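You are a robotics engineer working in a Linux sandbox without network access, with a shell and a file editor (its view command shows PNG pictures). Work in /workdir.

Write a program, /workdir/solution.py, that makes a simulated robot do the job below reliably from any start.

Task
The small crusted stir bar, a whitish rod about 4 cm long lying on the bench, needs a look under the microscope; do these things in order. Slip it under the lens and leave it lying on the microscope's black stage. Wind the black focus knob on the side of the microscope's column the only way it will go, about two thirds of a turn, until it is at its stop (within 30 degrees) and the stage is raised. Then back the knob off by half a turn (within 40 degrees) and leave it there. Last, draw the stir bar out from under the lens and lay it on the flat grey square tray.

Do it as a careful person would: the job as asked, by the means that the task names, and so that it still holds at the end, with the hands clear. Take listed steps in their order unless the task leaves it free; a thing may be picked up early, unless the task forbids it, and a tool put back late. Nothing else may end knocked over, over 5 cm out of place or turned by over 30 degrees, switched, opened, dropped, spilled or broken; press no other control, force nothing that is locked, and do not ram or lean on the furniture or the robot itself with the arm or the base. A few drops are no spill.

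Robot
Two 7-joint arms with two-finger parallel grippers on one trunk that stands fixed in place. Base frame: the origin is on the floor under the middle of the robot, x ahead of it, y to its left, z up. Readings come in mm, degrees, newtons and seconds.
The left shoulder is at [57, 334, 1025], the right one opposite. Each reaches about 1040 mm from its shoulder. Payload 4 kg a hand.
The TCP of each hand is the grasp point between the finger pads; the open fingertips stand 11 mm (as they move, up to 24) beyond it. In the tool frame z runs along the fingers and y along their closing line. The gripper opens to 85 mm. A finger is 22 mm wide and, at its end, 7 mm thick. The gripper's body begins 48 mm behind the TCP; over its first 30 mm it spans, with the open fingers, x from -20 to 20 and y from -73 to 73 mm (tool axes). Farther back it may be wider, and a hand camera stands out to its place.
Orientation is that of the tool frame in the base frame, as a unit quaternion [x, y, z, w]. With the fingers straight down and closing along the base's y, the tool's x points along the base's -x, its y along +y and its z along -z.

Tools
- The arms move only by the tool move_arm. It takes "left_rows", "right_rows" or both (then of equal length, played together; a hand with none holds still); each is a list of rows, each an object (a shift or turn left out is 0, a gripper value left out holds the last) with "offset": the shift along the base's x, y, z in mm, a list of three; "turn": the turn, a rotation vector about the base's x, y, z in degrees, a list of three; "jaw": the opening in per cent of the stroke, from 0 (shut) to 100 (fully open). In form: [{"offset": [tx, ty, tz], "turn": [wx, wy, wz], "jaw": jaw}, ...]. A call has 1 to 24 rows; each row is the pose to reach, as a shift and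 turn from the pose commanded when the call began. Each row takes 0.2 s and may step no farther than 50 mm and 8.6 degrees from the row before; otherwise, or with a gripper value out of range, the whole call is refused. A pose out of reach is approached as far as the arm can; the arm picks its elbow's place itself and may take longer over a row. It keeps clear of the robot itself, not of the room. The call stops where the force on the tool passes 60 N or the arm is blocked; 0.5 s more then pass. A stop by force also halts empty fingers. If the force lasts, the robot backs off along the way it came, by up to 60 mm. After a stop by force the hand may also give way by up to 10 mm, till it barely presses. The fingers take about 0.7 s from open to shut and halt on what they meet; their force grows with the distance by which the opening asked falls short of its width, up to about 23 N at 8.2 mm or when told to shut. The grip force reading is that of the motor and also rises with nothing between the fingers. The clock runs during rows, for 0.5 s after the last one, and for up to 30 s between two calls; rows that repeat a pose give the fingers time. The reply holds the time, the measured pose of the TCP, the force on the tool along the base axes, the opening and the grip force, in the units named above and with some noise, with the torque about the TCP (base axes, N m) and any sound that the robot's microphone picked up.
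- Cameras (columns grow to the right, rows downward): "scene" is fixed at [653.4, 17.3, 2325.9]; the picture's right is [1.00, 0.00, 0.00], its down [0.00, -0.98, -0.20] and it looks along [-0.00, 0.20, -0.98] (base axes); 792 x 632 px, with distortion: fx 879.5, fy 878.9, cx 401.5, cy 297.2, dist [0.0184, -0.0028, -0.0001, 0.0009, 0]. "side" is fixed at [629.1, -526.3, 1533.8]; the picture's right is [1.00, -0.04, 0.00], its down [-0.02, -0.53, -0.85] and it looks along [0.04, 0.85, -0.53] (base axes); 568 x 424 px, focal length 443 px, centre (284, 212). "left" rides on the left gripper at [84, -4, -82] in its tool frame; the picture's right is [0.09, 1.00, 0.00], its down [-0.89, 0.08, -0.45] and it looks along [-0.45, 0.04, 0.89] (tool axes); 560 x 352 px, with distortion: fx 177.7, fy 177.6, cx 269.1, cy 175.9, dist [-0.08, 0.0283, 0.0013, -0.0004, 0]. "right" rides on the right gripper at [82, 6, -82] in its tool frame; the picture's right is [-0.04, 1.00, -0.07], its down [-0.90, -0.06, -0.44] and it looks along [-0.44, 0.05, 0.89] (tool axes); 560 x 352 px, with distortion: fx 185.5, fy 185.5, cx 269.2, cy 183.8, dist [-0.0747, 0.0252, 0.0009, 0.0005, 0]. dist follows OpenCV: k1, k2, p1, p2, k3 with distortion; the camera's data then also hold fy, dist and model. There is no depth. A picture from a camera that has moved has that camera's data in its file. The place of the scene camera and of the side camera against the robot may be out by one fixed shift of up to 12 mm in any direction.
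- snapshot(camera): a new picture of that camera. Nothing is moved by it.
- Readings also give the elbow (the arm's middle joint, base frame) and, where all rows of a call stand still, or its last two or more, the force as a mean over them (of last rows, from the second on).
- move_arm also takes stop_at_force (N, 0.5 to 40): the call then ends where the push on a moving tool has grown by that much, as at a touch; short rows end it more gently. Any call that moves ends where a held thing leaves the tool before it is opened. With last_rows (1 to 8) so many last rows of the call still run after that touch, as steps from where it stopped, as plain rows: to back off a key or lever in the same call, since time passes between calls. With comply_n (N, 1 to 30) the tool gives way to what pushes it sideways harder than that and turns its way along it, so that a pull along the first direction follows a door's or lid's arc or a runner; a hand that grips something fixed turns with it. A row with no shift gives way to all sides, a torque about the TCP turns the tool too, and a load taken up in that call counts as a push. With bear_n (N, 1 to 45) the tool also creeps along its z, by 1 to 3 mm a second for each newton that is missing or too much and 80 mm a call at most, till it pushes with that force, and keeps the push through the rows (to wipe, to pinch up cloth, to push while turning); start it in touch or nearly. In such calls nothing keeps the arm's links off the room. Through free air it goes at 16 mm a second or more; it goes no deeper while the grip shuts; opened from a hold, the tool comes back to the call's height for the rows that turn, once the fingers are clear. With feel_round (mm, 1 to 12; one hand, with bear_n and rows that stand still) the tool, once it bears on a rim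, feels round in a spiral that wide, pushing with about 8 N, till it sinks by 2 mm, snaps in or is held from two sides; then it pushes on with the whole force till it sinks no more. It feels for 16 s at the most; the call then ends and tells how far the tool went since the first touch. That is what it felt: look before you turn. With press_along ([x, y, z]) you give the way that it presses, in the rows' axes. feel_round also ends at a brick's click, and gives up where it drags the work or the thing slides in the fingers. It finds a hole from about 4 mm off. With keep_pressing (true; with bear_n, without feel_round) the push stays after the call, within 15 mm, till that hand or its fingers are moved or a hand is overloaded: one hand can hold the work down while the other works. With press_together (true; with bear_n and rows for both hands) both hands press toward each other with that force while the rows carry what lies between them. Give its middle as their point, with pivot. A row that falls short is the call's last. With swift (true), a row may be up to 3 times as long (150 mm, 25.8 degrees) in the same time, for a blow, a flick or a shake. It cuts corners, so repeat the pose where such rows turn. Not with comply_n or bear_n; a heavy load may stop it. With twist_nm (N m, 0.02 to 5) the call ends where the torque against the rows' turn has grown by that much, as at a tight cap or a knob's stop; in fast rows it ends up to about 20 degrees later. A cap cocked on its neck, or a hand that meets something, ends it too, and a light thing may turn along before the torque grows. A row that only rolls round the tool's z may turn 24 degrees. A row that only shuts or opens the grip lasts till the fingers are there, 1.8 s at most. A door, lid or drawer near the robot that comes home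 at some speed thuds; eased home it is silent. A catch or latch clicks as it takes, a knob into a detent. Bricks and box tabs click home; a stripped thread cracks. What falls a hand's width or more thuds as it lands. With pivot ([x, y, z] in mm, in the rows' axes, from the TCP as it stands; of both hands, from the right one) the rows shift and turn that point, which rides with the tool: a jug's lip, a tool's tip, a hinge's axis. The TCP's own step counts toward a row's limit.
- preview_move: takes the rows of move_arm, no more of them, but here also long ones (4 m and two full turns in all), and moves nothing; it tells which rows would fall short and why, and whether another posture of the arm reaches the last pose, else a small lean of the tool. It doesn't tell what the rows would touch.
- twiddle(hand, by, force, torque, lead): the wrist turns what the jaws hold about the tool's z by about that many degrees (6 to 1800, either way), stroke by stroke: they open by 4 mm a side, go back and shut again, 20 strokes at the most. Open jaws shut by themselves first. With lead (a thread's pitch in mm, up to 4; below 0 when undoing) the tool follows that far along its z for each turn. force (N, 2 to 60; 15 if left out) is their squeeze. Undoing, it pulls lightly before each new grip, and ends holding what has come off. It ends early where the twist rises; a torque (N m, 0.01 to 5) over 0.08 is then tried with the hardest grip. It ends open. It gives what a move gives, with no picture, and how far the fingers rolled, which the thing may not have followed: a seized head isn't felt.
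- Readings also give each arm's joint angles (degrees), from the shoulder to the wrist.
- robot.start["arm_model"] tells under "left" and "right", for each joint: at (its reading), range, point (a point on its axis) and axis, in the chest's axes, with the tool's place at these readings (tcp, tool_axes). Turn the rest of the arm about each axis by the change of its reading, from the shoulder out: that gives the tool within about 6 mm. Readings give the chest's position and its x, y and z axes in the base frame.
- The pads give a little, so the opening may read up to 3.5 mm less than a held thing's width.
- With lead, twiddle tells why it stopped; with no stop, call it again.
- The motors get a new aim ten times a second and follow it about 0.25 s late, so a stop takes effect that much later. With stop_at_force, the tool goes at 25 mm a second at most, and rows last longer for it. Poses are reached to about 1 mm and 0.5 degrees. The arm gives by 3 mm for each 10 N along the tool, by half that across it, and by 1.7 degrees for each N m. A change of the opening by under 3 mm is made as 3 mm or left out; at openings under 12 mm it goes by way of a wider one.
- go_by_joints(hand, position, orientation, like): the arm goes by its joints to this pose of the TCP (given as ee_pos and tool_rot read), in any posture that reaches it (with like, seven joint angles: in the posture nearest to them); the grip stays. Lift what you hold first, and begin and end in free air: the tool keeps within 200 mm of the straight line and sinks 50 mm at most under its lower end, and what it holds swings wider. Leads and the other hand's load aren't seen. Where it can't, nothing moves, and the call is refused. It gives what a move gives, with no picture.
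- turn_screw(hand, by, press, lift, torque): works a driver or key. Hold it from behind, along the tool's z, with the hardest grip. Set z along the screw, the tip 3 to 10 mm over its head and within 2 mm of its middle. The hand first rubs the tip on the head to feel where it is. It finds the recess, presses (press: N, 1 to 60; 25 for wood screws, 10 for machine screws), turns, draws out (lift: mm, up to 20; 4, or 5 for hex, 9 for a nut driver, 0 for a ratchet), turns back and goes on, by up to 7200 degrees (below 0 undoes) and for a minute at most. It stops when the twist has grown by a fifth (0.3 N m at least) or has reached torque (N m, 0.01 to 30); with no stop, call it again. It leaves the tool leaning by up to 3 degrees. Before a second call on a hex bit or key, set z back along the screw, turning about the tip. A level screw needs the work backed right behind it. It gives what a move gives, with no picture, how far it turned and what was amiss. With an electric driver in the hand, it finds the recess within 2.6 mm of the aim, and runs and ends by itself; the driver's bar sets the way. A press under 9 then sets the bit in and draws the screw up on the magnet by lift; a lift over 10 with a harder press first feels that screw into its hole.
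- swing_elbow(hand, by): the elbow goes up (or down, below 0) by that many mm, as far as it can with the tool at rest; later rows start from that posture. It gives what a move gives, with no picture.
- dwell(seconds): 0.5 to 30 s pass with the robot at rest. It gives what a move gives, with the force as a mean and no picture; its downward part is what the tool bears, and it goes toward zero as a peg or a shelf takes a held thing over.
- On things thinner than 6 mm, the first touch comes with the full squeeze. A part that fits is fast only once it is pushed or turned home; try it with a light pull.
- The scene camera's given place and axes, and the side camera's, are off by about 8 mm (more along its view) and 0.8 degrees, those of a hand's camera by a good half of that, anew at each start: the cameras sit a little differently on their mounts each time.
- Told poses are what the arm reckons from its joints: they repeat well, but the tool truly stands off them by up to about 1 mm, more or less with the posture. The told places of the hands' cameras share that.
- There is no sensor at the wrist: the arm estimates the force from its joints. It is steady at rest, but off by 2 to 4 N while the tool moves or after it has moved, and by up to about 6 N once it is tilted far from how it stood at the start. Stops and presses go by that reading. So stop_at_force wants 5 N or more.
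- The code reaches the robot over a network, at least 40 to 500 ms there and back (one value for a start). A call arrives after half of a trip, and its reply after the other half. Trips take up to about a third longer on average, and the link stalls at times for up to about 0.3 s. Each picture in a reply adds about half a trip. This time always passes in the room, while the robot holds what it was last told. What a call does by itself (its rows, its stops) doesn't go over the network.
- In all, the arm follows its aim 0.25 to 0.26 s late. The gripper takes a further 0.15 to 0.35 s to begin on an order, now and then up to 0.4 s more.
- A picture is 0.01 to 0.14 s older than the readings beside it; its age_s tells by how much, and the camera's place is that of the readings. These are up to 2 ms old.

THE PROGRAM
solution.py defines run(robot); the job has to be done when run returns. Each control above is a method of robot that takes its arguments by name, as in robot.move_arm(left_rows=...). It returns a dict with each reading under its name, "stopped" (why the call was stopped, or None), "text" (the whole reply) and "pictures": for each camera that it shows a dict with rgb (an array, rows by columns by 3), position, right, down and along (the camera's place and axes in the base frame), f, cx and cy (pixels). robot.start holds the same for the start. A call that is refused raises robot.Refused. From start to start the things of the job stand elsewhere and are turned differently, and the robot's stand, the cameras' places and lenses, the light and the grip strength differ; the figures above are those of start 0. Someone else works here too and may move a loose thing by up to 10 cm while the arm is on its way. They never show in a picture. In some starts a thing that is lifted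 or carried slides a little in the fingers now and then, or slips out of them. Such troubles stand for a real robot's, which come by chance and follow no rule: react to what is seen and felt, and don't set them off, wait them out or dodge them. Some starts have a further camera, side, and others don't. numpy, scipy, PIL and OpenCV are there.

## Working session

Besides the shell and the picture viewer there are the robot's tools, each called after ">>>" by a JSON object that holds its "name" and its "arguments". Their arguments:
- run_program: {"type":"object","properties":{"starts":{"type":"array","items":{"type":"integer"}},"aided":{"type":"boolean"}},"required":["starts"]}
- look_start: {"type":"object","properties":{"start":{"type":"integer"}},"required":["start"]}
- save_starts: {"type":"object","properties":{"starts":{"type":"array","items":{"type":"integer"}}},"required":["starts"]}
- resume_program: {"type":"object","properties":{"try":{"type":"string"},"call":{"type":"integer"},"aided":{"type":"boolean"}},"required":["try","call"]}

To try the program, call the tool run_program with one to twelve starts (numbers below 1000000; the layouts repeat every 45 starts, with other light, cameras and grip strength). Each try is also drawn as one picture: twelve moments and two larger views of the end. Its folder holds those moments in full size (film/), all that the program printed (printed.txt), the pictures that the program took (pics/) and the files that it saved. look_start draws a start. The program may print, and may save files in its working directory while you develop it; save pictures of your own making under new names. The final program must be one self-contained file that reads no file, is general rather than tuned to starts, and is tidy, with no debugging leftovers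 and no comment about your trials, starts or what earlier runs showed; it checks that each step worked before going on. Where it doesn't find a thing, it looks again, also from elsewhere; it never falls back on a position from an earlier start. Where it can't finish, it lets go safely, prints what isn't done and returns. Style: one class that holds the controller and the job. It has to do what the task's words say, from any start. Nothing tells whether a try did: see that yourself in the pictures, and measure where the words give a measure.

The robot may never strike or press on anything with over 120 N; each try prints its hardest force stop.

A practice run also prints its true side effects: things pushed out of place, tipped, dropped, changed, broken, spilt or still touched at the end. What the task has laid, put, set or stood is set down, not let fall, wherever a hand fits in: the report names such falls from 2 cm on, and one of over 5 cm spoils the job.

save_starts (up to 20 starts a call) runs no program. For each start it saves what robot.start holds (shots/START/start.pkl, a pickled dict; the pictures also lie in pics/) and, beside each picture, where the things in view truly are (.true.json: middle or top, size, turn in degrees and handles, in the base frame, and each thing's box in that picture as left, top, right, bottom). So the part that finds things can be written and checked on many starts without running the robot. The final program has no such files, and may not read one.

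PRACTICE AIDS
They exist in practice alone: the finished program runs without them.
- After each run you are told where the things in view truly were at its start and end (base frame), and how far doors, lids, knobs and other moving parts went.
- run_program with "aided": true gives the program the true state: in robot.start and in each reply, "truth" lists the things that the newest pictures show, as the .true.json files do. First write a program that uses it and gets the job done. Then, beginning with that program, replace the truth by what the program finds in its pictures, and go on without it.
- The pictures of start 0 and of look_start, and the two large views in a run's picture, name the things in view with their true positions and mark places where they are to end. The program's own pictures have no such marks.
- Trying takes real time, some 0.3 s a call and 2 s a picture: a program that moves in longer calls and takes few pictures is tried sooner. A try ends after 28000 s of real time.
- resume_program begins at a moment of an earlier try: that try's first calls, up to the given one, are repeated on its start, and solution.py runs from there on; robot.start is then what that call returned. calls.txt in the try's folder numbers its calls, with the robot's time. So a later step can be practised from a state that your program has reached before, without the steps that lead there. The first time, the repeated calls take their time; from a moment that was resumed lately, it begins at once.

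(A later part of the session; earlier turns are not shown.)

```bash
cd /workdir && sed -n 900,1330p solution.py
```

```text
        doubtful &= np.linalg.norm(self.cells - self.on_bench(self.scope), axis=2) > 350
        cores = distance_transform_edt(doubtful, MAP_STEP) > 75
        self.leeway = distance_transform_edt(~cores, MAP_STEP) - 75
        self.map_heights([self.overview])

    def map_heights(self, views):
        """Work out from new pictures how high things other than the bar and the microscope may stand."""
        ring = np.abs((self.cells - self.tray[0]) @ turn_about(UP, self.tray[1])).max(2)
        standing = (self.inset(self.cells) > 8) & (ring > TRAY_SIDE / 2 + 14)
        standing &= (np.abs(self.local(self.cells)[..., :2]) > [120, 152]).any(2)
        if self.bar:
            standing &= (np.abs((self.cells - self.bar[0]) @ turn_about(UP, self.bar[1]))[..., :2] > [34, 19]).any(2)
        self.heights = np.where(np.abs(ring - TRAY_SIDE / 2) < 4, 7.0, -np.inf)
        for low, high in itertools.pairwise((2, 10, 20, 35, 55, 85, 130, 200)):
            level = self.cells + low * UP
            taken, seen = np.array([find_clutter(view, level) for view in views]).swapaxes(0, 1)
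            standing &= (taken | ~seen).all(0) & (seen.any(0) | find_clutter(self.overview, level)[0])
            self.heights[standing] = high

    def spot_bar(self, view, near, half):
        """The bar's foot and heading as a picture shows them on the level of near, or None."""
        for score, middle, heading in find_bars(view, near + BAR_WIDTH / 2 * UP, half, 1.0):
            if score > 0.75 and self.is_in_the_open(view, middle):
                return middle - BAR_WIDTH / 2 * UP, heading
        return None

    def inspect(self, place):
        """Look for the bar from above this place; two views tell how high it lies."""
        hand, views, lines = self.hand, [], []
        for aside in (-42, 42):
            heading = heading_of(place - self.shoulder(hand))
            poses = [(self.on_bench(place) + turn_about(UP, heading) @ [-back, aside, 200], attitude(heading, tilt))
                     for back in (80, 140, 30, 200, 280) for tilt in (60, 45, 30, 80)]
            pose = next((pose for pose in poses if self.posture(hand, *pose) is not None
                         and self.room(*pose, FULLY_OPEN)[0] > 30), None)
            if pose is None:
                return False
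            self.travel(hand, *pose)
            self.set_jaws(hand, FULLY_OPEN)
            views.append(self.look(hand))
            bar = self.spot_bar(views[-1], place, 60 if lines else 160)
            if bar is None:
                return False
            place, eye = bar[0], camera_pose(views[-1])[0] - BAR_WIDTH / 2 * UP
            lines.append((place, (eye - place) / (eye - place)[2]))
        apart, slant = np.subtract(*lines)
        height = -apart @ slant / (slant @ slant)
        self.bar = np.mean([foot + way * height * (height > 8) for foot, way in lines], axis=0), bar[1]
        self.map_heights(views + [self.look("scene")])
        return True

    def inspect_stage(self):
        """Look for the bar on the stage from in front of it, and round either side of the lens."""
        hand, middle = self.hand, self.under_lens()
        tcp, axes = self.approach(middle, self.choose_heading(middle, LOW_GRIP), LOW_GRIP)[0]
        for aside in (0, -60, 60):
            self.travel(hand, tcp + aside * axes[:, 1], axes)
            self.set_jaws(hand, FULLY_OPEN)
            bar = self.spot_bar(self.check_microscope(hand), middle, 95)
            if bar and self.is_on_stage(bar[0]):
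                self.bar = bar
                return True
        return False

    def likely_places(self):
        """Where the bar may be: where it last was, where the room's cameras show one, or anywhere."""
        if self.last_seen is not None:
            if np.linalg.norm(self.local(self.last_seen)[:2]) < 110:
                yield self.scope[:3]
            yield self.on_bench(self.last_seen)
        self.take_overview()
        middle = self.point([0, -250, BAR_WIDTH / 2 - STAGE_HEIGHT])
        for view in [self.look(camera) for camera in self.room_cameras]:
            bars = find_bars(view, middle, SEARCH_HALF, 2.0)
            yield from [self.on_bench(place) for _, place, _ in bars if self.is_in_the_open(view, place)][:2]
        yield self.scope[:3]
        for x, y in ((0, -220), (-220, -150), (-170, -400), (100, -380), (-350, -330), (220, -130), (-200, 50)):
            yield self.point([x, y, -STAGE_HEIGHT])

    def find_bar(self):
        for place in self.likely_places():
            if self.inspect_stage() if self.is_on_stage(place) else self.inspect(place):
                return
        raise RuntimeError("the stir bar is nowhere to be seen")

    # ------------------------------------------------------------ handling the bar

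    def holding(self, foot, heading, grip, back=0.0, height=0.0):
        """The tool's pose that holds the bar lying at foot, or a pose behind and above that."""
        axes = attitude(heading, grip.tilt)
        tip = foot - (grip.short + back) * direction(heading) + height * UP
        return tip - axes @ [-FINGER_WIDTH / 2, 0, fingertip(grip.width)], axes

    def approach(self, foot, heading, grip):
        """The tool's poses on its way to hold the bar at foot: far off, for a look, and just above."""
        way = ((110, 25), (42, 9), (0, 4.5)) if self.is_on_stage(foot) else ((0, 115), (10, 35), (0, 10))
        return [self.holding(foot, heading, grip, back, height) for back, height in way]

    def awkwardness(self, hand, foot, heading, grip):
        """A cost of holding the bar so, for strained joints and things in the way; inf if impossible."""
        poses = self.approach(foot, heading, grip)
        postures = [self.posture(hand, *pose) for pose in poses]
        if any(joints is None for joints in postures) or self.room(*poses[0], FULLY_OPEN)[0] < 10:
            return np.inf
        near, above, down = (np.vstack([self.hand_cloud(*pose, grip.width + play) for play in {0, grip.play}])
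                             for pose in poses[1:] + [self.holding(foot, heading, grip)])
        whole = self.local(np.vstack([near, (near + above) / 2, above, down]))
        rear = whole[np.linalg.norm(whole - self.local(foot), axis=1) > 80]
        on_stage = self.is_on_stage(foot)
        room = min(gap(rear if on_stage and name == "stage" else whole, [body]) for name, body in MICROSCOPE.items())
        if room < 2.5:
            return np.inf
        strain = (np.abs(np.abs(postures)[:, 3:] - [75, 0, 0, 0]) - [50, 110, 85, 110]).clip(0).sum(1).max()
        mishaps = sum(np.linalg.norm(tcp - foot) < 160 and axes[:, 2] @ poses[0][1][:, 2] > 0.98
                      for tcp, axes in self.mishaps)
        hits = np.sum(self.local(down)[:, 2] + STAGE_HEIGHT < self.read_map(self.heights, down))
        overhang = max(-30 - self.read_map(self.leeway, down).min(), 0)
        clutter = 0 if on_stage else 3 * np.sqrt(hits) + overhang / 10
        return strain / 8 + 2 * mishaps ** 2 + clutter + max(12 - room, 0) / 3

    def crookedness(self, hand, foot, heading):
        """A cost of a low hand that doesn't point the way of its arm."""
        return (wrap(heading - heading_of(foot - self.shoulder(hand))) / 45) ** 2

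    def choose_heading(self, foot, grip):
        """The easiest heading of the hand for laying the bar at foot; on the stage, rather from its front."""
        cost, heading = min(
            (self.awkwardness(self.hand, foot, heading, grip) + self.crookedness(self.hand, foot, heading)
             + self.is_on_stage(foot) * (wrap(heading - self.scope[3] - 90) / 26) ** 2, heading)
            for heading in heading_of(foot - self.shoulder(self.hand)) + np.arange(-90, 91, 5))
        if cost == np.inf:
            raise RuntimeError("there is no way to lay the stir bar there")
        return heading

    def ways_to_grip(self, foot, along):
        """Holds on the bar, as (risk, aim, heading, grip).

        On the stage the fingers may come well askew; they turn the bar into line as they shut.
        """
        on_stage = self.is_on_stage(foot)
        for grip, half_turn, skew in itertools.product(GRIPS, (0, 180), range(-56, 57, 8)):
            by_ends = grip.width == BAR_LENGTH
            if (on_stage or grip.tilt >= LOW_GRIP.tilt) and (abs(skew) <= 8 or on_stage and not by_ends):
                heading = along + 90 * by_ends + half_turn + skew
                aim = foot + (grip.short + 4) * (direction(heading) - direction(heading - skew)) * on_stage
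                risk = abs(skew) / 6 + by_ends * (6 + abs(skew))
                if fits_under_lens(grip):
                    risk += (LOW_GRIP.tilt - grip.tilt) / 6 + (grip.short - LOW_GRIP.short) ** 2 / 10
                yield risk, aim, heading, grip._replace(play=grip.play + (skew / 16) ** 2)

    def ways_to_rake(self, foot, along):
        """Ways to set one fingertip on the bar, as (risk, aim, heading, grip)."""
        for rake, skew, shift, side in itertools.product(RAKES, range(-78, 79, 6), (-12, -6, 0, 6, 12), (-90, 90)):
            top, heading = foot + shift * direction(along) + 0.7 * BAR_WIDTH * UP, self.scope[3] + 90 + skew
            yield abs(shift) / 3, top + (rake.width / 2 + 4) * direction(heading + side), heading, rake

    def choose_grip(self, for_lens):
        """The easiest way to get at the bar, as (hand, aim, heading, grip)."""
        for ways in (self.ways_to_grip, self.ways_to_rake):
            options = []
            for hand, (risk, aim, heading, grip) in itertools.product(self.able_hands(), ways(*self.bar)):
                cost = risk + self.awkwardness(hand, aim, heading, grip) + 6 * (hand != self.hand)
                cost += self.crookedness(hand, aim, heading) * np.cos(np.radians(grip.tilt))
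                if not fits_under_lens(grip):
                    cost += 2.5 if for_lens else 0.7
                options.append((cost, hand, aim, heading, grip))
            cost, *choice = min(options, key=lambda option: option[0])
            if cost < np.inf:
                return choice
        self.bar = None
        raise RuntimeError("there is no way to take hold of the stir bar")

    def touch_down(self, floor, slack, ease):
        """Lower the hand until it feels a touch with its fingertips within slack of this height, and ease off."""
        hand = self.hand
        self.way_back[hand].append(self.pose(hand))
        for _ in range(3):
            tcp, axes = self.pose(hand)
            height = tcp[2] + axes[2] @ [-FINGER_WIDTH / 2, 0, fingertip(self.opening(hand))] - floor
            felt = self.move(hand, tcp - (height + 10) * UP, axes, step=0.8, stop_at_force=6)
            if felt and height - (tcp - self.pose(hand)[0])[2] < slack:
                self.move(hand, self.pose(hand)[0] + ease * UP, axes)
                return
        self.mishaps.append(self.pose(hand))
        raise RuntimeError("the fingers felt no surface where it should be")

    def look_again(self, foot, along):
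        """How far the bar lies from this place and heading, seen from close by, unless it is hidden there."""
        view = self.look(self.hand)
        seen = self.spot_bar(view, foot, 45)
        shift, turn = (seen[0] - foot, wrap(seen[1] - along, 180)) if seen else (np.zeros(3), 0.0)
        axis = foot + BAR_WIDTH / 2 * UP + np.outer(range(-15, 16, 5), direction(along))
        if not self.is_in_the_open(view, axis) and np.linalg.norm(shift) < BAR_LENGTH / 2:
            return np.zeros(3), 0.0
        if not seen or np.linalg.norm(shift) > 9 or abs(turn) > 14:
            self.mishaps.append(self.pose(self.hand))
            raise RuntimeError("the stir bar isn't where it was")
        return shift, turn

    def pick(self, hand, aim, heading, grip):
        """Take the bar up from where it lies."""
        bar, self.bar, self.last_seen = self.bar, None, aim
        if hand != self.hand:
            self.use_hand(hand)
        poses, opening = self.approach(aim, heading, grip), grip.width + grip.play
        self.travel(hand, *poses[0])
        self.set_jaws(hand, opening)
        self.enter(hand, *poses[1])
        shift, turn = self.look_again(*bar)
        self.taken_from = aim + shift, heading + turn
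        self.enter(hand, *self.approach(*self.taken_from, grip)[2])
        self.touch_down(aim[2], 6, 0.8 + (fingertip(grip.width) - fingertip(opening)) * np.sin(np.radians(grip.tilt)))
        if grip in RAKES:
            tcp, axes = self.pose(hand)
            self.move(hand, tcp - 35 * direction(heading), axes, step=1.5, bear_n=6, press_along=[0, 0, -1])
            del self.way_back[hand][2:]
            raise RuntimeError("the stir bar had to be drawn out of a tight spot first")
        self.set_jaws(hand, 0)
        if abs(self.opening(hand) - grip.width) > 3.5:
            self.mishaps.append(self.pose(hand))
            self.set_jaws(hand, opening)
            raise RuntimeError("the fingers missed the stir bar")
        self.grip, self.laid = Grip(grip.width, max(grip.tilt, LOW_GRIP.tilt), grip.short), False
        if not self.is_on_stage(aim):
            del self.way_back[hand][1:]
        self.withdraw(hand)

    def lay(self, foot, heading):
        """Set the held bar down at foot, let go, and see where it lies."""
        hand, grip, poses = self.hand, self.grip, self.approach(foot, heading, self.grip)
        self.enter(hand, *poses[1])
        self.enter(hand, *poses[2])
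        self.touch_down(foot[2], 12, 0.6)
        self.grip, self.last_seen, self.laid = None, foot, True
        self.set_jaws(hand, grip.width + grip.play + 2)
        self.withdraw(hand, keep=1)
        self.bar = self.spot_bar(self.look(hand), foot, 45)
        self.withdraw(hand)

    def carry(self, foot):
        """Bring the held bar to the start of its way down to foot; gives the hand's heading."""
        heading = self.choose_heading(foot, self.grip)
        self.travel(self.hand, *self.approach(foot, heading, self.grip)[0])
        return heading

    def put_down(self):
        """Lay the bar, if held, before the microscope where a low hand can take it, or else where it was."""
        if self.grip is None:
            return
        hand, options = self.hand, [(25.0, *self.taken_from)]
        for x, y, aside in itertools.product(range(-260, 141, 40), range(-350, -189, 40), (-25, 0, 25)):
            foot = self.point([x, y, -STAGE_HEIGHT])
            along = heading_of(foot - self.shoulder(hand)) + aside
            if self.inset(foot) > 70 and np.linalg.norm(foot - self.tray[0]) > TRAY_SIDE:
                cost = self.awkwardness(hand, foot, along, LOW_GRIP) + (np.hypot(x + 100, y + 230) + abs(aside)) / 100
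                options += [(cost + self.awkwardness(hand, foot, heading, self.grip), foot, heading)
                            for heading in ((along - 90, along + 90) if self.grip.width == BAR_LENGTH else (along,))]
        _, foot, heading = min(options, key=lambda option: option[0])
        self.travel(hand, *self.approach(foot, heading, self.grip)[0])
        self.lay(foot, heading)

    def fetch(self, for_lens, is_there):
        """Get the bar into the hand, unless it lies where it is wanted and was set down there, not let fall."""
        if self.grip is None:
            if self.bar is None:
                self.find_bar()
            if not (self.laid and is_there(self.bar[0])):
                self.pick(*self.choose_grip(for_lens))
        return self.grip is not None

    def put_under_lens(self):
        def is_there(foot):
            return np.linalg.norm(foot - self.under_lens()) < 8

        def advance():
            if not self.fetch(True, is_there):
                return True
            if fits_under_lens(self.grip):
                heading = self.carry(self.under_lens())
                self.check_microscope(self.hand)
                self.lay(self.under_lens(), heading)
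            else:
                self.put_down()
            return False

        self.attempt(advance)

    def put_on_tray(self):
        def is_there(foot):
            if self.is_on_stage(foot):
                return False
            self.take_overview()
            return np.linalg.norm(foot - self.tray[0]) < (TRAY_SIDE - BAR_LENGTH) / 2 - 10

        def advance():
            if not self.fetch(False, is_there):
                return True
            self.lay(self.tray[0], self.carry(self.tray[0]))
            return False

        self.bar = None
        self.take_overview()
        self.attempt(advance)

    # ------------------------------------------------------------ the focus knob

    def knob_pose(self, slant, turn, back=0.0):
        """The right tool's pose that pinches the knob's rim aslant, turned about the knob's axis."""
        c, s, _ = direction(slant)
        axes = turn_about(UP, self.scope[3]) @ turn_about([-1, 0, 0], turn) @ [[s, 0, -c], [c, 0, s], [0, -1, 0]]
        return self.point(KNOB) - axes @ [-6, 0, fingertip(KNOB_WIDTH) - 6 + back], axes

    def plan_strokes(self):
        """Choose the slant at which the hand can turn farthest about the knob's axis."""
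        bodies = [body for name, body in MICROSCOPE.items() if name not in ("knob", "stem")] + [RAISED_STAGE]

        def fits(slant, turn):
            pose = self.knob_pose(slant, turn)
            return self.posture("right", *pose, nods=[1]) is not None and all(
                gap(self.local(self.hand_cloud(*pose, opening)), bodies) > 3 for opening in (KNOB_WIDTH, KNOB_OPENING))

        options = []
        for slant in range(16, 61, 3):
            runs = itertools.groupby(range(-16, 50, 4), functools.partial(fits, slant))
            sweeps = [list(turns) for good, turns in runs if good]
            options += [(np.ptp(turns) - slant / 2, slant, turns[0], turns[-1]) for turns in sweeps if len(turns) > 3]
        if not options:
            raise RuntimeError("the focus knob is out of reach")
        _, self.slant, *self.sweep = max(options)

    def reach_knob(self):
        """Bring the open right hand round the knob."""
        self.park(["left"])
        if not self.survey("right"):
            raise RuntimeError("the right hand doesn't see the microscope well")
        self.plan_strokes()
        turn = np.mean(self.sweep)
        self.travel("right", *self.knob_pose(self.slant, turn, 130), nods=[1])
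        self.set_jaws("right", KNOB_OPENING)
        self.check_microscope("right")
        self.enter("right", *self.knob_pose(self.slant, turn, 30))
        self.enter("right", *self.knob_pose(self.slant, turn))
        self.turn = turn

    def leave_knob(self):
        self.turn = None
        self.set_jaws("right", KNOB_OPENING)
        self.withdraw("right")

    def read_knob(self, turned):
        """How far the knob is wound after the hand has turned it so; its pointer, if seen, has the last word."""
        self.wound += turned
        view = self.look("right")
        angle = read_pointer(view, fit_microscope([view], self.scope, 5, 0, (14, 7, 3, 2))[0])
        if angle is not None:
            if self.pointer is None:
                self.pointer = angle - self.wound
            error = wrap(angle - self.pointer - self.wound)
            self.wound += error if abs(error) < 60 else 0.0
        return self.wound

    def stroke(self, angle):
        """Pinch the knob, turn it by up to this angle, let go, and see whether it followed."""
        low, high = self.sweep
        angle = np.clip(angle, low - high, high - low)
        begin, axis, wound = (low + high - angle) / 2, -direction(self.scope[3]), self.wound
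        turns = np.linspace(self.turn, begin, int(abs(begin - self.turn) / 5) + 2)
        poses = [self.knob_pose(self.slant, turn) for turn in turns[1:]]
        if self.follow("right", poses) or not self.is_at("right", *poses[-1]):
            raise RuntimeError("the right hand was held up at the knob")
        before = self.read_knob(0.0)
        if abs(before - wound) > 18:
            raise RuntimeError("an open finger dragged the knob")
        self.set_jaws("right", 0)
        if abs(self.opening("right") - KNOB_WIDTH) > 6:
            raise RuntimeError("the fingers missed the knob")
        (tcp, axes), knob = self.pose("right"), self.point(KNOB)
        turns = [turn_about(axis, part) for part in np.linspace(0, angle, int(abs(angle) / 3) + 3)[1:]]
        self.follow("right", [(knob + turn @ (tcp - knob), turn @ axes) for turn in turns], twist_nm=0.7)
        turned = turn_vector(self.pose("right")[1] @ axes.T) @ axis
        self.turn = begin + turned
        self.set_jaws("right", KNOB_OPENING)
        self.stalls = self.stalls + 1 if (self.read_knob(turned) - before) / angle < 0.3 else 0

    def work_knob(self, next_angle):
        """Turn the knob stroke by stroke for as long as next_angle asks for one."""
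        def advance():
            try:
                if self.turn is None:
                    self.reach_knob()
                for _ in range(40):
                    angle = next_angle()
                    if angle is None:
                        return True
                    self.stroke(angle)
                    if self.stalls == 2:
                        break
                raise RuntimeError("the knob doesn't follow the hand")
            except self.setbacks:
                self.leave_knob()
                raise

        self.stalls = 0
        self.attempt(advance)

    def wind_knob(self):
        def next_angle(way):
            to_go = KNOB_RANGE - way * self.wound
            is_at_stop = self.stalls >= (1 if to_go < 12 else 3) or to_go < -60
            return None if is_at_stop else way * max(to_go - 6, 14)

        for way in (1, -1):
            self.work_knob(functools.partial(next_angle, way))
            if way * self.wound > 40:
                return
        raise RuntimeError("the focus knob won't turn")

    def back_knob_off(self):
        goal = self.wound - 180 * np.sign(self.wound)
        self.work_knob(lambda: goal - self.wound if abs(goal - self.wound) > 8 else None)
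        self.leave_knob()


def run(robot):
    StirBarJob(robot).run()
```

>>> {"name": "run_program", "arguments": {"starts": [22500,22546,22592,22638,22686,22732,22778,22824,22870,22918,22964,23010]}}

```text
start 22500: the program ran to its end; ended at 445 s after 270 calls; force stops 0; side effects: none; picture: runs/027_start22500/film.png
truly, at the start (base frame, mm): crusted stir bar middle [805.0, 340.0, 854.0], turned -162.0 degrees; microscope stage top [913.0, 178.0, 979.0], turned -105.0 degrees; microscope focus knob middle [999.0, 100.0, 999.0], turned to -0.0 degrees (shut 0.0, open 240.0); slide tray top [600.0, 165.0, 853.0], turned -12.0 degrees; purple lens cloth middle [618.0, -81.0, 853.0], its own corners [[576.0, -158.0, 855.0], [689.0, -122.0, 853.0], [659.0, -7.0, 854.0], [546.0, -43.0, 852.0]], 100% lying open; agar plate middle [543.0, 503.0, 857.0], turned -75.0 degrees; electroporation cuvette middle [646.0, -208.0, 874.0], turned -107.0 degrees
truly, at the end (base frame, mm): crusted stir bar middle [595.0, 165.0, 858.0], turned 127.0 degrees; microscope stage top [913.0, 178.0, 981.0], turned -105.0 degrees; microscope focus knob middle [999.0, 100.0, 999.0], turned to 60.4 degrees (shut 0.0, open 240.0); slide tray top [600.0, 165.0, 853.0], turned -12.0 degrees
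truly, parts that move: microscope focus knob turns from 0 (shut) to 240 (open) degrees: -0 at the start, -0 to 239.8 on the way, 60.4 at the end; colony counter power switch turns from -10 (shut) to 10 (open) degrees: -10 at the start, -10 to -10 on the way, -10 at the end; microscope capture key slides from 0 (shut) to 2 (open) mm: -0 at the start, -0 to -0 on the way, -0 at the end; microscope power switch turns from -10 (shut) to 10 (open) degrees: -10 at the start, -10 to -10 on the way, -10 at the end; microscope stage carriage slides from 0 (shut) to 4 (open) mm: -0 at the start, -0 to 4 on the way, 1 at the end; colony counter magnifier turns from 0 (shut) to 100 (open) degrees: 0 at the start, 0 to 0 on the way, 0 at the end; electroporator voltage dial turns from 0 (shut) to 240 (open) degrees: 0 at the start, 0 to 0 on the way, 0 at the end; electroporator lid turns from 0 (shut) to 92 (open) degrees: -0 at the start, -0 to -0 on the way, -0 at the end
Done: find the microscope
Done: lay the stir bar under the lens
Done: wind the focus knob to its stop
Done: back the knob off by half a turn
Done: lay the stir bar on the tray

start 22546: the program ran to its end; ended at 495 s after 252 calls; force stops 0; side effects: none; picture: runs/027_start22546/film.png
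truly, at the start (base frame, mm): crusted stir bar middle [670.0, 247.0, 858.0], turned -102.0 degrees; microscope stage top [864.0, 5.0, 984.0], turned -108.0 degrees; microscope focus knob middle [946.0, -78.0, 1004.0], turned to -0.0 degrees (shut 0.0, open 240.0); slide tray top [534.0, 22.0, 858.0], turned 1.0 degrees; purple lens cloth middle [557.0, -241.0, 857.0], its own corners [[511.0, -315.0, 859.0], [626.0, -285.0, 857.0], [601.0, -169.0, 858.0], [487.0, -200.0, 857.0]], 100% lying open; slide tray middle [534.0, 22.0, 857.0], turned 1.0 degrees; electroporation cuvette middle [658.0, -447.0, 878.0], turned -67.0 degrees
truly, at the end (base frame, mm): crusted stir bar middle [529.0, 22.0, 862.0], turned 112.0 degrees; microscope stage top [864.0, 5.0, 985.0], turned -108.0 degrees; microscope focus knob middle [946.0, -78.0, 1004.0], turned to 61.9 degrees (shut 0.0, open 240.0); slide tray top [534.0, 22.0, 858.0], turned 1.0 degrees
truly, parts that move: microscope focus knob turns from 0 (shut) to 240 (open) degrees: -0 at the start, -0 to 239 on the way, 61.9 at the end; colony counter power switch turns from -10 (shut) to 10 (open) degrees: -10 at the start, -10 to -10 on the way, -10 at the end; colony counter magnifier turns from 0 (shut) to 100 (open) degrees: 0 at the start, 0 to 0 on the way, 0 at the end; colony counter zero key slides from 0 (shut) to 2 (open) mm: -0 at the start, -0 to -0 on the way, -0 at the end; electroporator voltage dial turns from 0 (shut) to 240 (open) degrees: 0 at the start, 0 to 0 on the way, 0 at the end; microscope power switch turns from -10 (shut) to 10 (open) degrees: -10 at the start, -10 to -10 on the way, -10 at the end; microscope capture key slides from 0 (shut) to 2 (open) mm: -0 at the start, -0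 to -0 on the way, -0 at the end; microscope stage carriage slides from 0 (shut) to 4 (open) mm: -0 at the start, -0 to 4 on the way, 1 at the end
Done: find the microscope
Done: lay the stir bar under the lens
Done: wind the focus knob to its stop
Done: back the knob off by half a turn
Done: lay the stir bar on the tray

start 22592: the program ran to its end; ended at 453 s after 248 calls; force stops 0; side effects: none; picture: runs/027_start22592/film.png
truly, at the start (base frame, mm): crusted stir bar middle [727.0, 202.0, 852.0], turned 62.0 degrees; microscope stage top [914.0, -54.0, 978.0], turned -116.0 degrees; microscope focus knob middle [984.0, -147.0, 998.0], turned to -0.0 degrees (shut 0.0, open 240.0); slide tray top [647.0, -60.0, 852.0], turned -14.0 degrees; purple lens cloth middle [576.0, -256.0, 851.0], its own corners [[521.0, -323.0, 853.0], [639.0, -309.0, 851.0], [630.0, -191.0, 853.0], [513.0, -205.0, 851.0]], 100% lying open; slide tray middle [647.0, -60.0, 851.0], turned -14.0 degrees; electroporation cuvette middle [642.0, -411.0, 872.0], turned -118.0 degrees
truly, at the end (base frame, mm): crusted stir bar middle [653.0, -66.0, 856.0], turned -34.0 degrees; microscope stage top [914.0, -54.0, 979.0], turned -116.0 degrees; microscope focus knob middle [984.0, -147.0, 998.0], turned to 63.9 degrees (shut 0.0, open 240.0); slide tray top [647.0, -60.0, 852.0], turned -14.0 degrees
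truly, parts that move: microscope focus knob turns from 0 (shut) to 240 (open) degrees: -0 at the start, -0 to 64 on the way, 63.9 at the end; electroporator voltage dial turns from 0 (shut) to 240 (open) degrees: 0 at the start, 0 to 0 on the way, 0 at the end; electroporator pulse key slides from 0 (shut) to 2 (open) mm: -0 at the start, -0 to -0 on the way, -0 at the end; microscope capture key slides from 0 (shut) to 2 (open) mm: -0 at the start, -0 to -0 on the way, -0 at the end; microscope power switch turns from -10 (shut) to 10 (open) degrees: -10 at the start, -10 to -10 on the way, -10 at the end; microscope stage carriage slides from 0 (shut) to 4 (open) mm: -0 at the start, -0 to 1.1 on the way, 1.1 at the end; colony counter power switch turns from -10 (shut) to 10 (open) degrees: -10 at the start, -10 to -10 on the way, -10 at the end; colony counter magnifier turns from 0 (shut) to 100 (open) degrees: 0 at the start, 0 to 0 on the way, 0 at the end
Done: find the microscope
Done: lay the stir bar under the lens
Done: wind the focus knob to its stop
Done: back the knob off by half a turn
Trying again: the stir bar isn't where it was.
Done: lay the stir bar on the tray

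start 22638: the program ran to its end; ended at 527 s after 239 calls; force stops 0; side effects: none; picture: runs/027_start22638/film.png
truly, at the start (base frame, mm): crusted stir bar middle [868.0, 198.0, 847.0], turned -6.0 degrees; microscope stage top [913.0, -16.0, 973.0], turned -118.0 degrees; microscope focus knob middle [980.0, -111.0, 993.0], turned to -0.0 degrees (shut 0.0, open 240.0); slide tray top [586.0, -31.0, 847.0], turned -20.0 degrees; purple lens cloth middle [569.0, -207.0, 846.0], its own corners [[512.0, -273.0, 848.0], [630.0, -262.0, 846.0], [625.0, -144.0, 847.0], [507.0, -155.0, 846.0]], 100% lying open; electroporation cuvette middle [539.0, -380.0, 867.0], turned -112.0 degrees; slide tray middle [586.0, -31.0, 846.0], turned -20.0 degrees
truly, at the end (base frame, mm): crusted stir bar middle [590.0, -38.0, 851.0], turned -45.0 degrees; microscope stage top [913.0, -16.0, 974.0], turned -118.0 degrees; microscope focus knob middle [980.0, -111.0, 993.0], turned to 62.5 degrees (shut 0.0, open 240.0); slide tray top [586.0, -31.0, 847.0], turned -20.0 degrees
truly, parts that move: microscope focus knob turns from 0 (shut) to 240 (open) degrees: -0 at the start, -0 to 239.2 on the way, 62.5 at the end; electroporator voltage dial turns from 0 (shut) to 240 (open) degrees: 0 at the start, 0 to 0 on the way, 0 at the end; electroporator pulse key slides from 0 (shut) to 2 (open) mm: -0 at the start, -0 to -0 on the way, -0 at the end; electroporator power switch turns from -10 (shut) to 10 (open) degrees: -10 at the start, -10 to -10 on the way, -10 at the end; microscope capture key slides from 0 (shut) to 2 (open) mm: -0 at the start, -0 to -0 on the way, -0 at the end; colony counter power switch turns from -10 (shut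) to 10 (open) degrees: -10 at the start, -10 to -10 on the way, -10 at the end; microscope power switch turns from -10 (shut) to 10 (open) degrees: -10 at the start, -10 to -10 on the way, -10 at the end; microscope stage carriage slides from 0 (shut) to 4 (open) mm: -0 at the start, -0 to 4 on the way, 1 at the end
Done: find the microscope
Done: lay the stir bar under the lens
Done: wind the focus knob to its stop
Done: back the knob off by half a turn
Trying again: the stir bar isn't where it was.
Done: lay the stir bar on the tray

start 22686: the program ran to its end; ended at 450 s after 227 calls; force stops 0; side effects: none; picture: runs/027_start22686/film.png
truly, at the start (base frame, mm): crusted stir bar middle [624.0, -223.0, 847.0], turned 126.0 degrees; microscope stage top [710.0, -624.0, 973.0], turned -158.0 degrees; microscope focus knob middle [701.0, -739.0, 993.0], turned to -0.0 degrees (shut 0.0, open 240.0); slide tray top [448.0, -453.0, 847.0], turned -32.0 degrees; purple lens cloth middle [324.0, -550.0, 846.0], its own corners [[238.0, -564.0, 848.0], [335.0, -631.0, 846.0], [407.0, -537.0, 847.0], [310.0, -470.0, 846.0]], 100% lying open; slide tray middle [448.0, -453.0, 846.0], turned -32.0 degrees; electroporation cuvette middle [235.0, -700.0, 867.0], turned -144.0 degrees; microscope power switch middle [603.0, -553.0, 879.0], turned to -10.0 degrees (shut -10.0, open 10.0)
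truly, at the end (base frame, mm): crusted stir bar middle [444.0, -454.0, 851.0], turned 107.0 degrees; microscope stage top [710.0, -624.0, 974.0], turned -158.0 degrees; microscope focus knob middle [701.0, -739.0, 993.0], turned to 64.3 degrees (shut 0.0, open 240.0); slide tray top [448.0, -453.0, 847.0], turned -32.0 degrees; electroporation cuvette middle [235.0, -700.0, 867.0], turned -144.0 degrees; electroporator voltage dial middle [165.0, -866.0, 902.0], turned to 0.0 degrees (shut 0.0, open 240.0); purple lens cloth middle [324.0, -550.0, 846.0], its own corners [[238.0, -564.0, 848.0], [335.0, -631.0, 846.0], [407.0, -537.0, 847.0], [310.0, -470.0, 846.0]], 100% lying open; electroporator pulse key middle [115.0, -922.0, 888.0], slid to -0.0 (shut 0.0, open 2.0); electroporator lid middle [227.0, -1015.0, 947.0], turned to -0.0 degrees (shut 0.0, open 92.0); slide tray middle [448.0, -453.0, 846.0], turned -32.0 degrees; electroporator power switch middle [72.0, -963.0, 889.0], turned to -10.0 degrees (shut -10.0, open 10.0); electroporator middle [188.0, -974.0, 880.0], turned -136.0 degrees
truly, parts that move: microscope focus knob turns from 0 (shut) to 240 (open) degrees: -0 at the start, -0 to 240 on the way, 64.3 at the end; microscope power switch turns from -10 (shut) to 10 (open) degrees: -10 at the start, -10 to -10 on the way, -10 at the end; electroporator voltage dial turns from 0 (shut) to 240 (open) degrees: 0 at the start, 0 to 0 on the way, 0 at the end; electroporator pulse key slides from 0 (shut) to 2 (open) mm: -0 at the start, -0 to -0 on the way, -0 at the end; electroporator lid turns from 0 (shut) to 92 (open) degrees: -0 at the start, -0 to -0 on the way, -0 at the end; electroporator power switch turns from -10 (shut) to 10 (open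) degrees: -10 at the start, -10 to -10 on the way, -10 at the end; microscope stage carriage slides from 0 (shut) to 4 (open) mm: -0 at the start, -0 to 4 on the way, 1.1 at the end; colony counter magnifier turns from 0 (shut) to 100 (open) degrees: 0 at the start, 0 to 0 on the way, 0 at the end
Done: find the microscope
Done: lay the stir bar under the lens
Done: wind the focus knob to its stop
Done: back the knob off by half a turn
Trying again: the stir bar isn't where it was.
Done: lay the stir bar on the tray

start 22732: the program ran to its end; ended at 602 s after 283 calls; force stops 0; side effects: none; picture: runs/027_start22732/film.png
truly, at the start (base frame, mm): crusted stir bar middle [854.0, -256.0, 856.0], turned 55.0 degrees; microscope stage top [732.0, -502.0, 982.0], turned -155.0 degrees; microscope focus knob middle [727.0, -617.0, 1002.0], turned to -0.0 degrees (shut 0.0, open 240.0); slide tray top [552.0, -339.0, 856.0], turned -52.0 degrees; purple lens cloth middle [343.0, -443.0, 855.0], its own corners [[258.0, -460.0, 858.0], [358.0, -524.0, 855.0], [426.0, -427.0, 857.0], [326.0, -364.0, 855.0]], 100% lying open; electroporation cuvette middle [278.0, -569.0, 877.0], turned -150.0 degrees; slide tray middle [552.0, -339.0, 855.0], turned -52.0 degrees; microscope power switch middle [622.0, -435.0, 889.0], turned to -10.0 degrees (shut -10.0, open 10.0)
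truly, at the end (base frame, mm): crusted stir bar middle [550.0, -343.0, 860.0], turned 133.0 degrees; microscope stage top [732.0, -502.0, 983.0], turned -155.0 degrees; microscope focus knob middle [727.0, -617.0, 1002.0], turned to 61.5 degrees (shut 0.0, open 240.0); slide tray top [552.0, -339.0, 856.0], turned -52.0 degrees; electroporator voltage dial middle [197.0, -765.0, 912.0], turned to 0.0 degrees (shut 0.0, open 240.0); electroporation cuvette middle [278.0, -569.0, 877.0], turned -150.0 degrees; electroporator pulse key middle [150.0, -823.0, 898.0], slid to -0.0 (shut 0.0, open 2.0); electroporator lid middle [265.0, -911.0, 957.0], turned to -0.0 degrees (shut 0.0, open 92.0); electroporator power switch middle [108.0, -866.0, 899.0], turned to -10.0 degrees (shut -10.0, open 10.0); electroporator middle [224.0, -872.0, 890.0], turned -133.0 degrees; purple lens cloth middle [343.0, -443.0, 855.0], its own corners [[258.0, -460.0, 858.0], [358.0, -524.0, 855.0], [426.0, -427.0, 857.0], [326.0, -364.0, 855.0]], 100% lying open
truly, parts that move: microscope focus knob turns from 0 (shut) to 240 (open) degrees: -0 at the start, -0 to 240 on the way, 61.5 at the end; microscope power switch turns from -10 (shut) to 10 (open) degrees: -10 at the start, -10 to -10 on the way, -10 at the end; microscope stage carriage slides from 0 (shut) to 4 (open) mm: -0 at the start, -0 to 4 on the way, 1 at the end; electroporator voltage dial turns from 0 (shut) to 240 (open) degrees: 0 at the start, 0 to 0 on the way, 0 at the end; electroporator pulse key slides from 0 (shut) to 2 (open) mm: -0 at the start, -0 to -0 on the way, -0 at the end; electroporator lid turns from 0 (shut) to 92 (open) degrees: -0 at the start, -0 to -0 on the way, -0 at the end; electroporator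 power switch turns from -10 (shut) to 10 (open) degrees: -10 at the start, -10 to -10 on the way, -10 at the end; microscope capture key slides from 0 (shut) to 2 (open) mm: -0 at the start, -0 to -0 on the way, -0 at the end
Done: find the microscope
Trying again: the stir bar slipped out of the fingers.
Trying again: the right hand was held up on its way in.
Trying again: the stir bar slipped out of the fingers.
Trying again: the stir bar slipped out of the fingers.
Done: lay the stir bar under the lens
Done: wind the focus knob to its stop
Done: back the knob off by half a turn
Done: lay the stir bar on the tray

start 22778: the program ran to its end; ended at 474 s after 263 calls; force stops 0; side effects: none; picture: runs/027_start22778/film.png
truly, at the start (base frame, mm): crusted stir bar middle [484.0, 316.0, 848.0], turned 34.0 degrees; microscope stage top [867.0, 132.0, 974.0], turned -108.0 degrees; microscope focus knob middle [949.0, 50.0, 994.0], turned to -0.0 degrees (shut 0.0, open 240.0); slide tray top [617.0, 87.0, 848.0], turned 10.0 degrees; slide tray middle [617.0, 87.0, 847.0], turned 10.0 degrees; purple lens cloth middle [561.0, -115.0, 847.0], its own corners [[516.0, -189.0, 849.0], [630.0, -158.0, 847.0], [605.0, -43.0, 849.0], [491.0, -74.0, 847.0]], 100% lying open; electroporation cuvette middle [550.0, -303.0, 868.0], turned -37.0 degrees; microscope power switch middle [744.0, 96.0, 880.0], turned to -10.0 degrees (shut -10.0, open 10.0)
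truly, at the end (base frame, mm): crusted stir bar middle [617.0, 87.0, 852.0], turned -49.0 degrees; microscope stage top [867.0, 132.0, 975.0], turned -108.0 degrees; microscope focus knob middle [949.0, 50.0, 994.0], turned to 63.2 degrees (shut 0.0, open 240.0); slide tray top [617.0, 87.0, 848.0], turned 10.0 degrees
truly, parts that move: microscope focus knob turns from 0 (shut) to 240 (open) degrees: -0 at the start, -0 to 239.1 on the way, 63.2 at the end; microscope power switch turns from -10 (shut) to 10 (open) degrees: -10 at the start, -10 to -10 on the way, -10 at the end; colony counter power switch turns from -10 (shut) to 10 (open) degrees: -10 at the start, -10 to -10 on the way, -10 at the end; electroporator voltage dial turns from 0 (shut) to 240 (open) degrees: 0 at the start, 0 to 0 on the way, 0 at the end; electroporator pulse key slides from 0 (shut) to 2 (open) mm: -0 at the start, -0 to -0 on the way, -0 at the end; electroporator power switch turns from -10 (shut) to 10 (open) degrees: -10 at the start, -10 to -10 on the way, -10 at the end; microscope capture key slides from 0 (shut) to 2 (open) mm: -0 at the start, -0 to -0 on the way, -0 at the end; microscope stage carriage slides from 0 (shut) to 4 (open) mm: -0 at the start, -0 to 4 on the way, 1.1 at the end
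Done: find the microscope
Done: lay the stir bar under the lens
Done: wind the focus knob to its stop
Done: back the knob off by half a turn
Done: lay the stir bar on the tray

start 22824: the program ran to its end; ended at 578 s after 289 calls; force stops 0; side effects: none; picture: runs/027_start22824/film.png
truly, at the start (base frame, mm): crusted stir bar middle [587.0, 289.0, 850.0], turned -45.0 degrees; microscope stage top [907.0, 164.0, 976.0], turned -106.0 degrees; microscope focus knob middle [992.0, 85.0, 996.0], turned to -0.0 degrees (shut 0.0, open 240.0); slide tray top [543.0, 104.0, 850.0], turned 7.0 degrees; purple lens cloth middle [608.0, -91.0, 849.0], its own corners [[566.0, -167.0, 851.0], [679.0, -133.0, 849.0], [651.0, -18.0, 851.0], [537.0, -53.0, 849.0]], 100% lying open; slide tray middle [543.0, 104.0, 849.0], turned 7.0 degrees; agar plate middle [508.0, 456.0, 854.0], turned -62.0 degrees
truly, at the end (base frame, mm): crusted stir bar middle [545.0, 105.0, 854.0], turned -65.0 degrees; microscope stage top [907.0, 164.0, 977.0], turned -106.0 degrees; microscope focus knob middle [992.0, 85.0, 996.0], turned to 59.2 degrees (shut 0.0, open 240.0); slide tray top [543.0, 104.0, 850.0], turned 7.0 degrees
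truly, parts that move: microscope focus knob turns from 0 (shut) to 240 (open) degrees: -0 at the start, -0 to 238.2 on the way, 59.2 at the end; colony counter power switch turns from -10 (shut) to 10 (open) degrees: -10 at the start, -10 to -10 on the way, -10 at the end; electroporator voltage dial turns from 0 (shut) to 240 (open) degrees: 0 at the start, 0 to 0 on the way, 0 at the end; microscope capture key slides from 0 (shut) to 2 (open) mm: -0 at the start, -0 to -0 on the way, -0 at the end; microscope power switch turns from -10 (shut) to 10 (open) degrees: -10 at the start, -10 to -10 on the way, -10 at the end; microscope stage carriage slides from 0 (shut) to 4 (open) mm: -0 at the start, -0 to 4 on the way, 1 at the end; first microscope bench cabinet top drawer slides from 0 (shut) to 430 (open) mm: 0 at the start, 0 to 0 on the way, 0 at the end; second microscope bench cabinet drawer slides from 0 (shut) to 430 (open) mm: 0 at the start, 0 to 0 on the way, 0 at the end
Done: find the microscope
Trying again: the stir bar isn't where it was.
Trying again: the stir bar slipped out of the fingers.
Done: lay the stir bar under the lens
Done: wind the focus knob to its stop
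Done: back the knob off by half a turn
Done: lay the stir bar on the tray

start 22870: the program ran to its end; ended at 480 s after 255 calls; force stops 0; side effects: none; picture: runs/027_start22870/film.png
truly, at the start (base frame, mm): crusted stir bar middle [545.0, 131.0, 861.0], turned 65.0 degrees; microscope stage top [895.0, 76.0, 987.0], turned -112.0 degrees; microscope focus knob middle [971.0, -11.0, 1007.0], turned to -0.0 degrees (shut 0.0, open 240.0); slide tray top [663.0, 44.0, 861.0], turned -5.0 degrees; purple lens cloth middle [572.0, -148.0, 860.0], its own corners [[522.0, -219.0, 863.0], [638.0, -196.0, 860.0], [621.0, -79.0, 862.0], [505.0, -102.0, 860.0]], 100% lying open; electroporation cuvette middle [549.0, -384.0, 882.0], turned -74.0 degrees; slide tray middle [663.0, 44.0, 860.0], turned -5.0 degrees; microscope power switch middle [769.0, 49.0, 894.0], turned to -10.0 degrees (shut -10.0, open 10.0)
truly, at the end (base frame, mm): crusted stir bar middle [662.0, 43.0, 865.0], turned -25.0 degrees; microscope stage top [895.0, 76.0, 988.0], turned -112.0 degrees; microscope focus knob middle [971.0, -11.0, 1007.0], turned to 64.1 degrees (shut 0.0, open 240.0); slide tray top [663.0, 44.0, 861.0], turned -5.0 degrees
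truly, parts that move: microscope focus knob turns from 0 (shut) to 240 (open) degrees: -0 at the start, -0 to 240 on the way, 64.1 at the end; microscope power switch turns from -10 (shut) to 10 (open) degrees: -10 at the start, -10 to -10 on the way, -10 at the end; colony counter power switch turns from -10 (shut) to 10 (open) degrees: -10 at the start, -10 to -10 on the way, -10 at the end; electroporator voltage dial turns from 0 (shut) to 240 (open) degrees: 0 at the start, 0 to 0 on the way, 0 at the end; electroporator pulse key slides from 0 (shut) to 2 (open) mm: -0 at the start, -0 to -0 on the way, -0 at the end; electroporator power switch turns from -10 (shut) to 10 (open) degrees: -10 at the start, -10 to -10 on the way, -10 at the end; microscope capture key slides from 0 (shut) to 2 (open) mm: -0 at the start, -0 to -0 on the way, -0 at the end; microscope stage carriage slides from 0 (shut) to 4 (open) mm: -0 at the start, -0 to 4 on the way, 1.1 at the end
Done: find the microscope
Trying again: the stir bar slipped out of the fingers.
Done: lay the stir bar under the lens
Done: wind the focus knob to its stop
Done: back the knob off by half a turn
Done: lay the stir bar on the tray

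start 22918: the program ran to its end; ended at 514 s after 237 calls; force stops 0; side effects: none; picture: runs/027_start22918/film.png
truly, at the start (base frame, mm): crusted stir bar middle [573.0, -145.0, 864.0], turned 78.0 degrees; microscope stage top [674.0, -589.0, 990.0], turned -160.0 degrees; microscope focus knob middle [659.0, -704.0, 1010.0], turned to -0.0 degrees (shut 0.0, open 240.0); slide tray top [503.0, -414.0, 864.0], turned -59.0 degrees; agar plate middle [728.0, -128.0, 868.0], turned -152.0 degrees; purple lens cloth middle [292.0, -496.0, 863.0], its own corners [[205.0, -505.0, 865.0], [300.0, -577.0, 863.0], [376.0, -487.0, 865.0], [282.0, -415.0, 863.0]], 100% lying open; slide tray middle [503.0, -414.0, 863.0], turned -59.0 degrees
truly, at the end (base frame, mm): crusted stir bar middle [503.0, -416.0, 868.0], turned -61.0 degrees; microscope stage top [674.0, -589.0, 991.0], turned -160.0 degrees; microscope focus knob middle [659.0, -704.0, 1010.0], turned to 63.0 degrees (shut 0.0, open 240.0); slide tray top [503.0, -414.0, 864.0], turned -59.0 degrees; electroporation cuvette middle [134.0, -662.0, 884.0], turned 166.0 degrees; electroporator voltage dial middle [118.0, -803.0, 919.0], turned to 0.0 degrees (shut 0.0, open 240.0); purple lens cloth middle [292.0, -496.0, 863.0], its own corners [[205.0, -505.0, 865.0], [300.0, -577.0, 863.0], [376.0, -487.0, 865.0], [282.0, -415.0, 863.0]], 100% lying open; electroporator pulse key middle [65.0, -857.0, 905.0], slid to -0.0 (shut 0.0, open 2.0); electroporator lid middle [172.0, -955.0, 964.0], turned to -0.0 degrees (shut 0.0, open 92.0); electroporator middle [135.0, -913.0, 897.0], turned -138.0 degrees; electroporator power switch middle [20.0, -896.0, 906.0],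 turned to -10.0 degrees (shut -10.0, open 10.0)
truly, parts that move: microscope focus knob turns from 0 (shut) to 240 (open) degrees: -0 at the start, -0 to 238.6 on the way, 63 at the end; microscope power switch turns from -10 (shut) to 10 (open) degrees: -10 at the start, -10 to -10 on the way, -10 at the end; microscope capture key slides from 0 (shut) to 2 (open) mm: -0 at the start, -0 to -0 on the way, -0 at the end; microscope stage carriage slides from 0 (shut) to 4 (open) mm: -0 at the start, -0 to 4 on the way, 1.1 at the end; electroporator voltage dial turns from 0 (shut) to 240 (open) degrees: 0 at the start, 0 to 0 on the way, 0 at the end; electroporator pulse key slides from 0 (shut) to 2 (open) mm: -0 at the start, -0 to -0 on the way, -0 at the end; electroporator lid turns from 0 (shut) to 92 (open) degrees: -0 at the start, -0 to -0 on the way, -0 at the end; electroporator power switch turns from -10 (shut) to 10 (open) degrees: -10 at the start, -10 to -10 on the way, -10 at the end
Done: find the microscope
Done: lay the stir bar under the lens
Done: wind the focus knob to its stop
Done: back the knob off by half a turn
Trying again: the fingers missed the stir bar.
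Done: lay the stir bar on the tray

start 22964: the program ran to its end; ended at 489 s after 246 calls; force stops 0; side effects: none; picture: runs/027_start22964/film.png
truly, at the start (base frame, mm): crusted stir bar middle [644.0, 403.0, 862.0], turned -8.0 degrees; microscope stage top [958.0, 79.0, 988.0], turned -114.0 degrees; microscope focus knob middle [1031.0, -11.0, 1008.0], turned to -0.0 degrees (shut 0.0, open 240.0); slide tray top [652.0, 126.0, 862.0], turned -13.0 degrees; slide tray middle [652.0, 126.0, 861.0], turned -13.0 degrees; purple lens cloth middle [627.0, -132.0, 861.0], its own corners [[574.0, -202.0, 864.0], [691.0, -183.0, 861.0], [679.0, -66.0, 863.0], [562.0, -84.0, 861.0]], 100% lying open
truly, at the end (base frame, mm): crusted stir bar middle [653.0, 127.0, 866.0], turned -39.0 degrees; microscope stage top [958.0, 79.0, 989.0], turned -114.0 degrees; microscope focus knob middle [1031.0, -11.0, 1008.0], turned to 62.6 degrees (shut 0.0, open 240.0); slide tray top [652.0, 126.0, 862.0], turned -13.0 degrees
truly, parts that move: microscope focus knob turns from 0 (shut) to 240 (open) degrees: -0 at the start, -0 to 240 on the way, 62.6 at the end; electroporator voltage dial turns from 0 (shut) to 240 (open) degrees: 0 at the start, 0 to 0 on the way, 0 at the end; electroporator pulse key slides from 0 (shut) to 2 (open) mm: -0 at the start, -0 to -0 on the way, -0 at the end; colony counter power switch turns from -10 (shut) to 10 (open) degrees: -10 at the start, -10 to -10 on the way, -10 at the end; microscope capture key slides from 0 (shut) to 2 (open) mm: -0 at the start, -0 to -0 on the way, -0 at the end; microscope power switch turns from -10 (shut) to 10 (open) degrees: -10 at the start, -10 to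 -10 on the way, -10 at the end; colony counter magnifier turns from 0 (shut) to 100 (open) degrees: 0 at the start, 0 to 0 on the way, 0 at the end; microscope stage carriage slides from 0 (shut) to 4 (open) mm: -0 at the start, -0 to 4 on the way, 1 at the end
Done: find the microscope
Done: lay the stir bar under the lens
Done: wind the focus knob to its stop
Done: back the knob off by half a turn
Done: lay the stir bar on the tray

start 23010: the program ran to its end; ended at 511 s after 278 calls; force stops 0; side effects: none; picture: runs/027_start23010/film.png
truly, at the start (base frame, mm): crusted stir bar middle [527.0, 178.0, 848.0], turned 142.0 degrees; microscope stage top [897.0, 76.0, 973.0], turned -116.0 degrees; microscope focus knob middle [968.0, -16.0, 993.0], turned to -0.0 degrees (shut 0.0, open 240.0); slide tray top [630.0, 69.0, 847.0], turned -8.0 degrees; purple lens cloth middle [561.0, -128.0, 847.0], its own corners [[506.0, -196.0, 849.0], [624.0, -180.0, 847.0], [614.0, -63.0, 848.0], [497.0, -78.0, 846.0]], 100% lying open
truly, at the end (base frame, mm): crusted stir bar middle [629.0, 67.0, 852.0], turned 135.0 degrees; microscope stage top [897.0, 76.0, 975.0], turned -116.0 degrees; microscope focus knob middle [968.0, -16.0, 993.0], turned to 62.2 degrees (shut 0.0, open 240.0); slide tray top [630.0, 69.0, 847.0], turned -8.0 degrees
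truly, parts that move: microscope focus knob turns from 0 (shut) to 240 (open) degrees: -0 at the start, -0 to 238.6 on the way, 62.2 at the end; electroporator voltage dial turns from 0 (shut) to 240 (open) degrees: 0 at the start, 0 to 0 on the way, 0 at the end; electroporator pulse key slides from 0 (shut) to 2 (open) mm: -0 at the start, -0 to -0 on the way, -0 at the end; electroporator power switch turns from -10 (shut) to 10 (open) degrees: -10 at the start, -10 to -10 on the way, -10 at the end; microscope capture key slides from 0 (shut) to 2 (open) mm: -0 at the start, -0 to -0 on the way, -0 at the end; microscope power switch turns from -10 (shut) to 10 (open) degrees: -10 at the start, -10 to -10 on the way, -10 at the end; colony counter power switch turns from -10 (shut) to 10 (open) degrees: -10 at the start, -10 to -10 on the way, -10 at the end; microscope stage carriage slides from 0 (shut) to 4 (open) mm: -0 at the start, -0 to 4 on the way, 1 at the end
Done: find the microscope
Trying again: the stir bar slipped out of the fingers.
Done: lay the stir bar under the lens
Done: wind the focus knob to its stop
Done: back the knob off by half a turn
Done: lay the stir bar on the tray
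```

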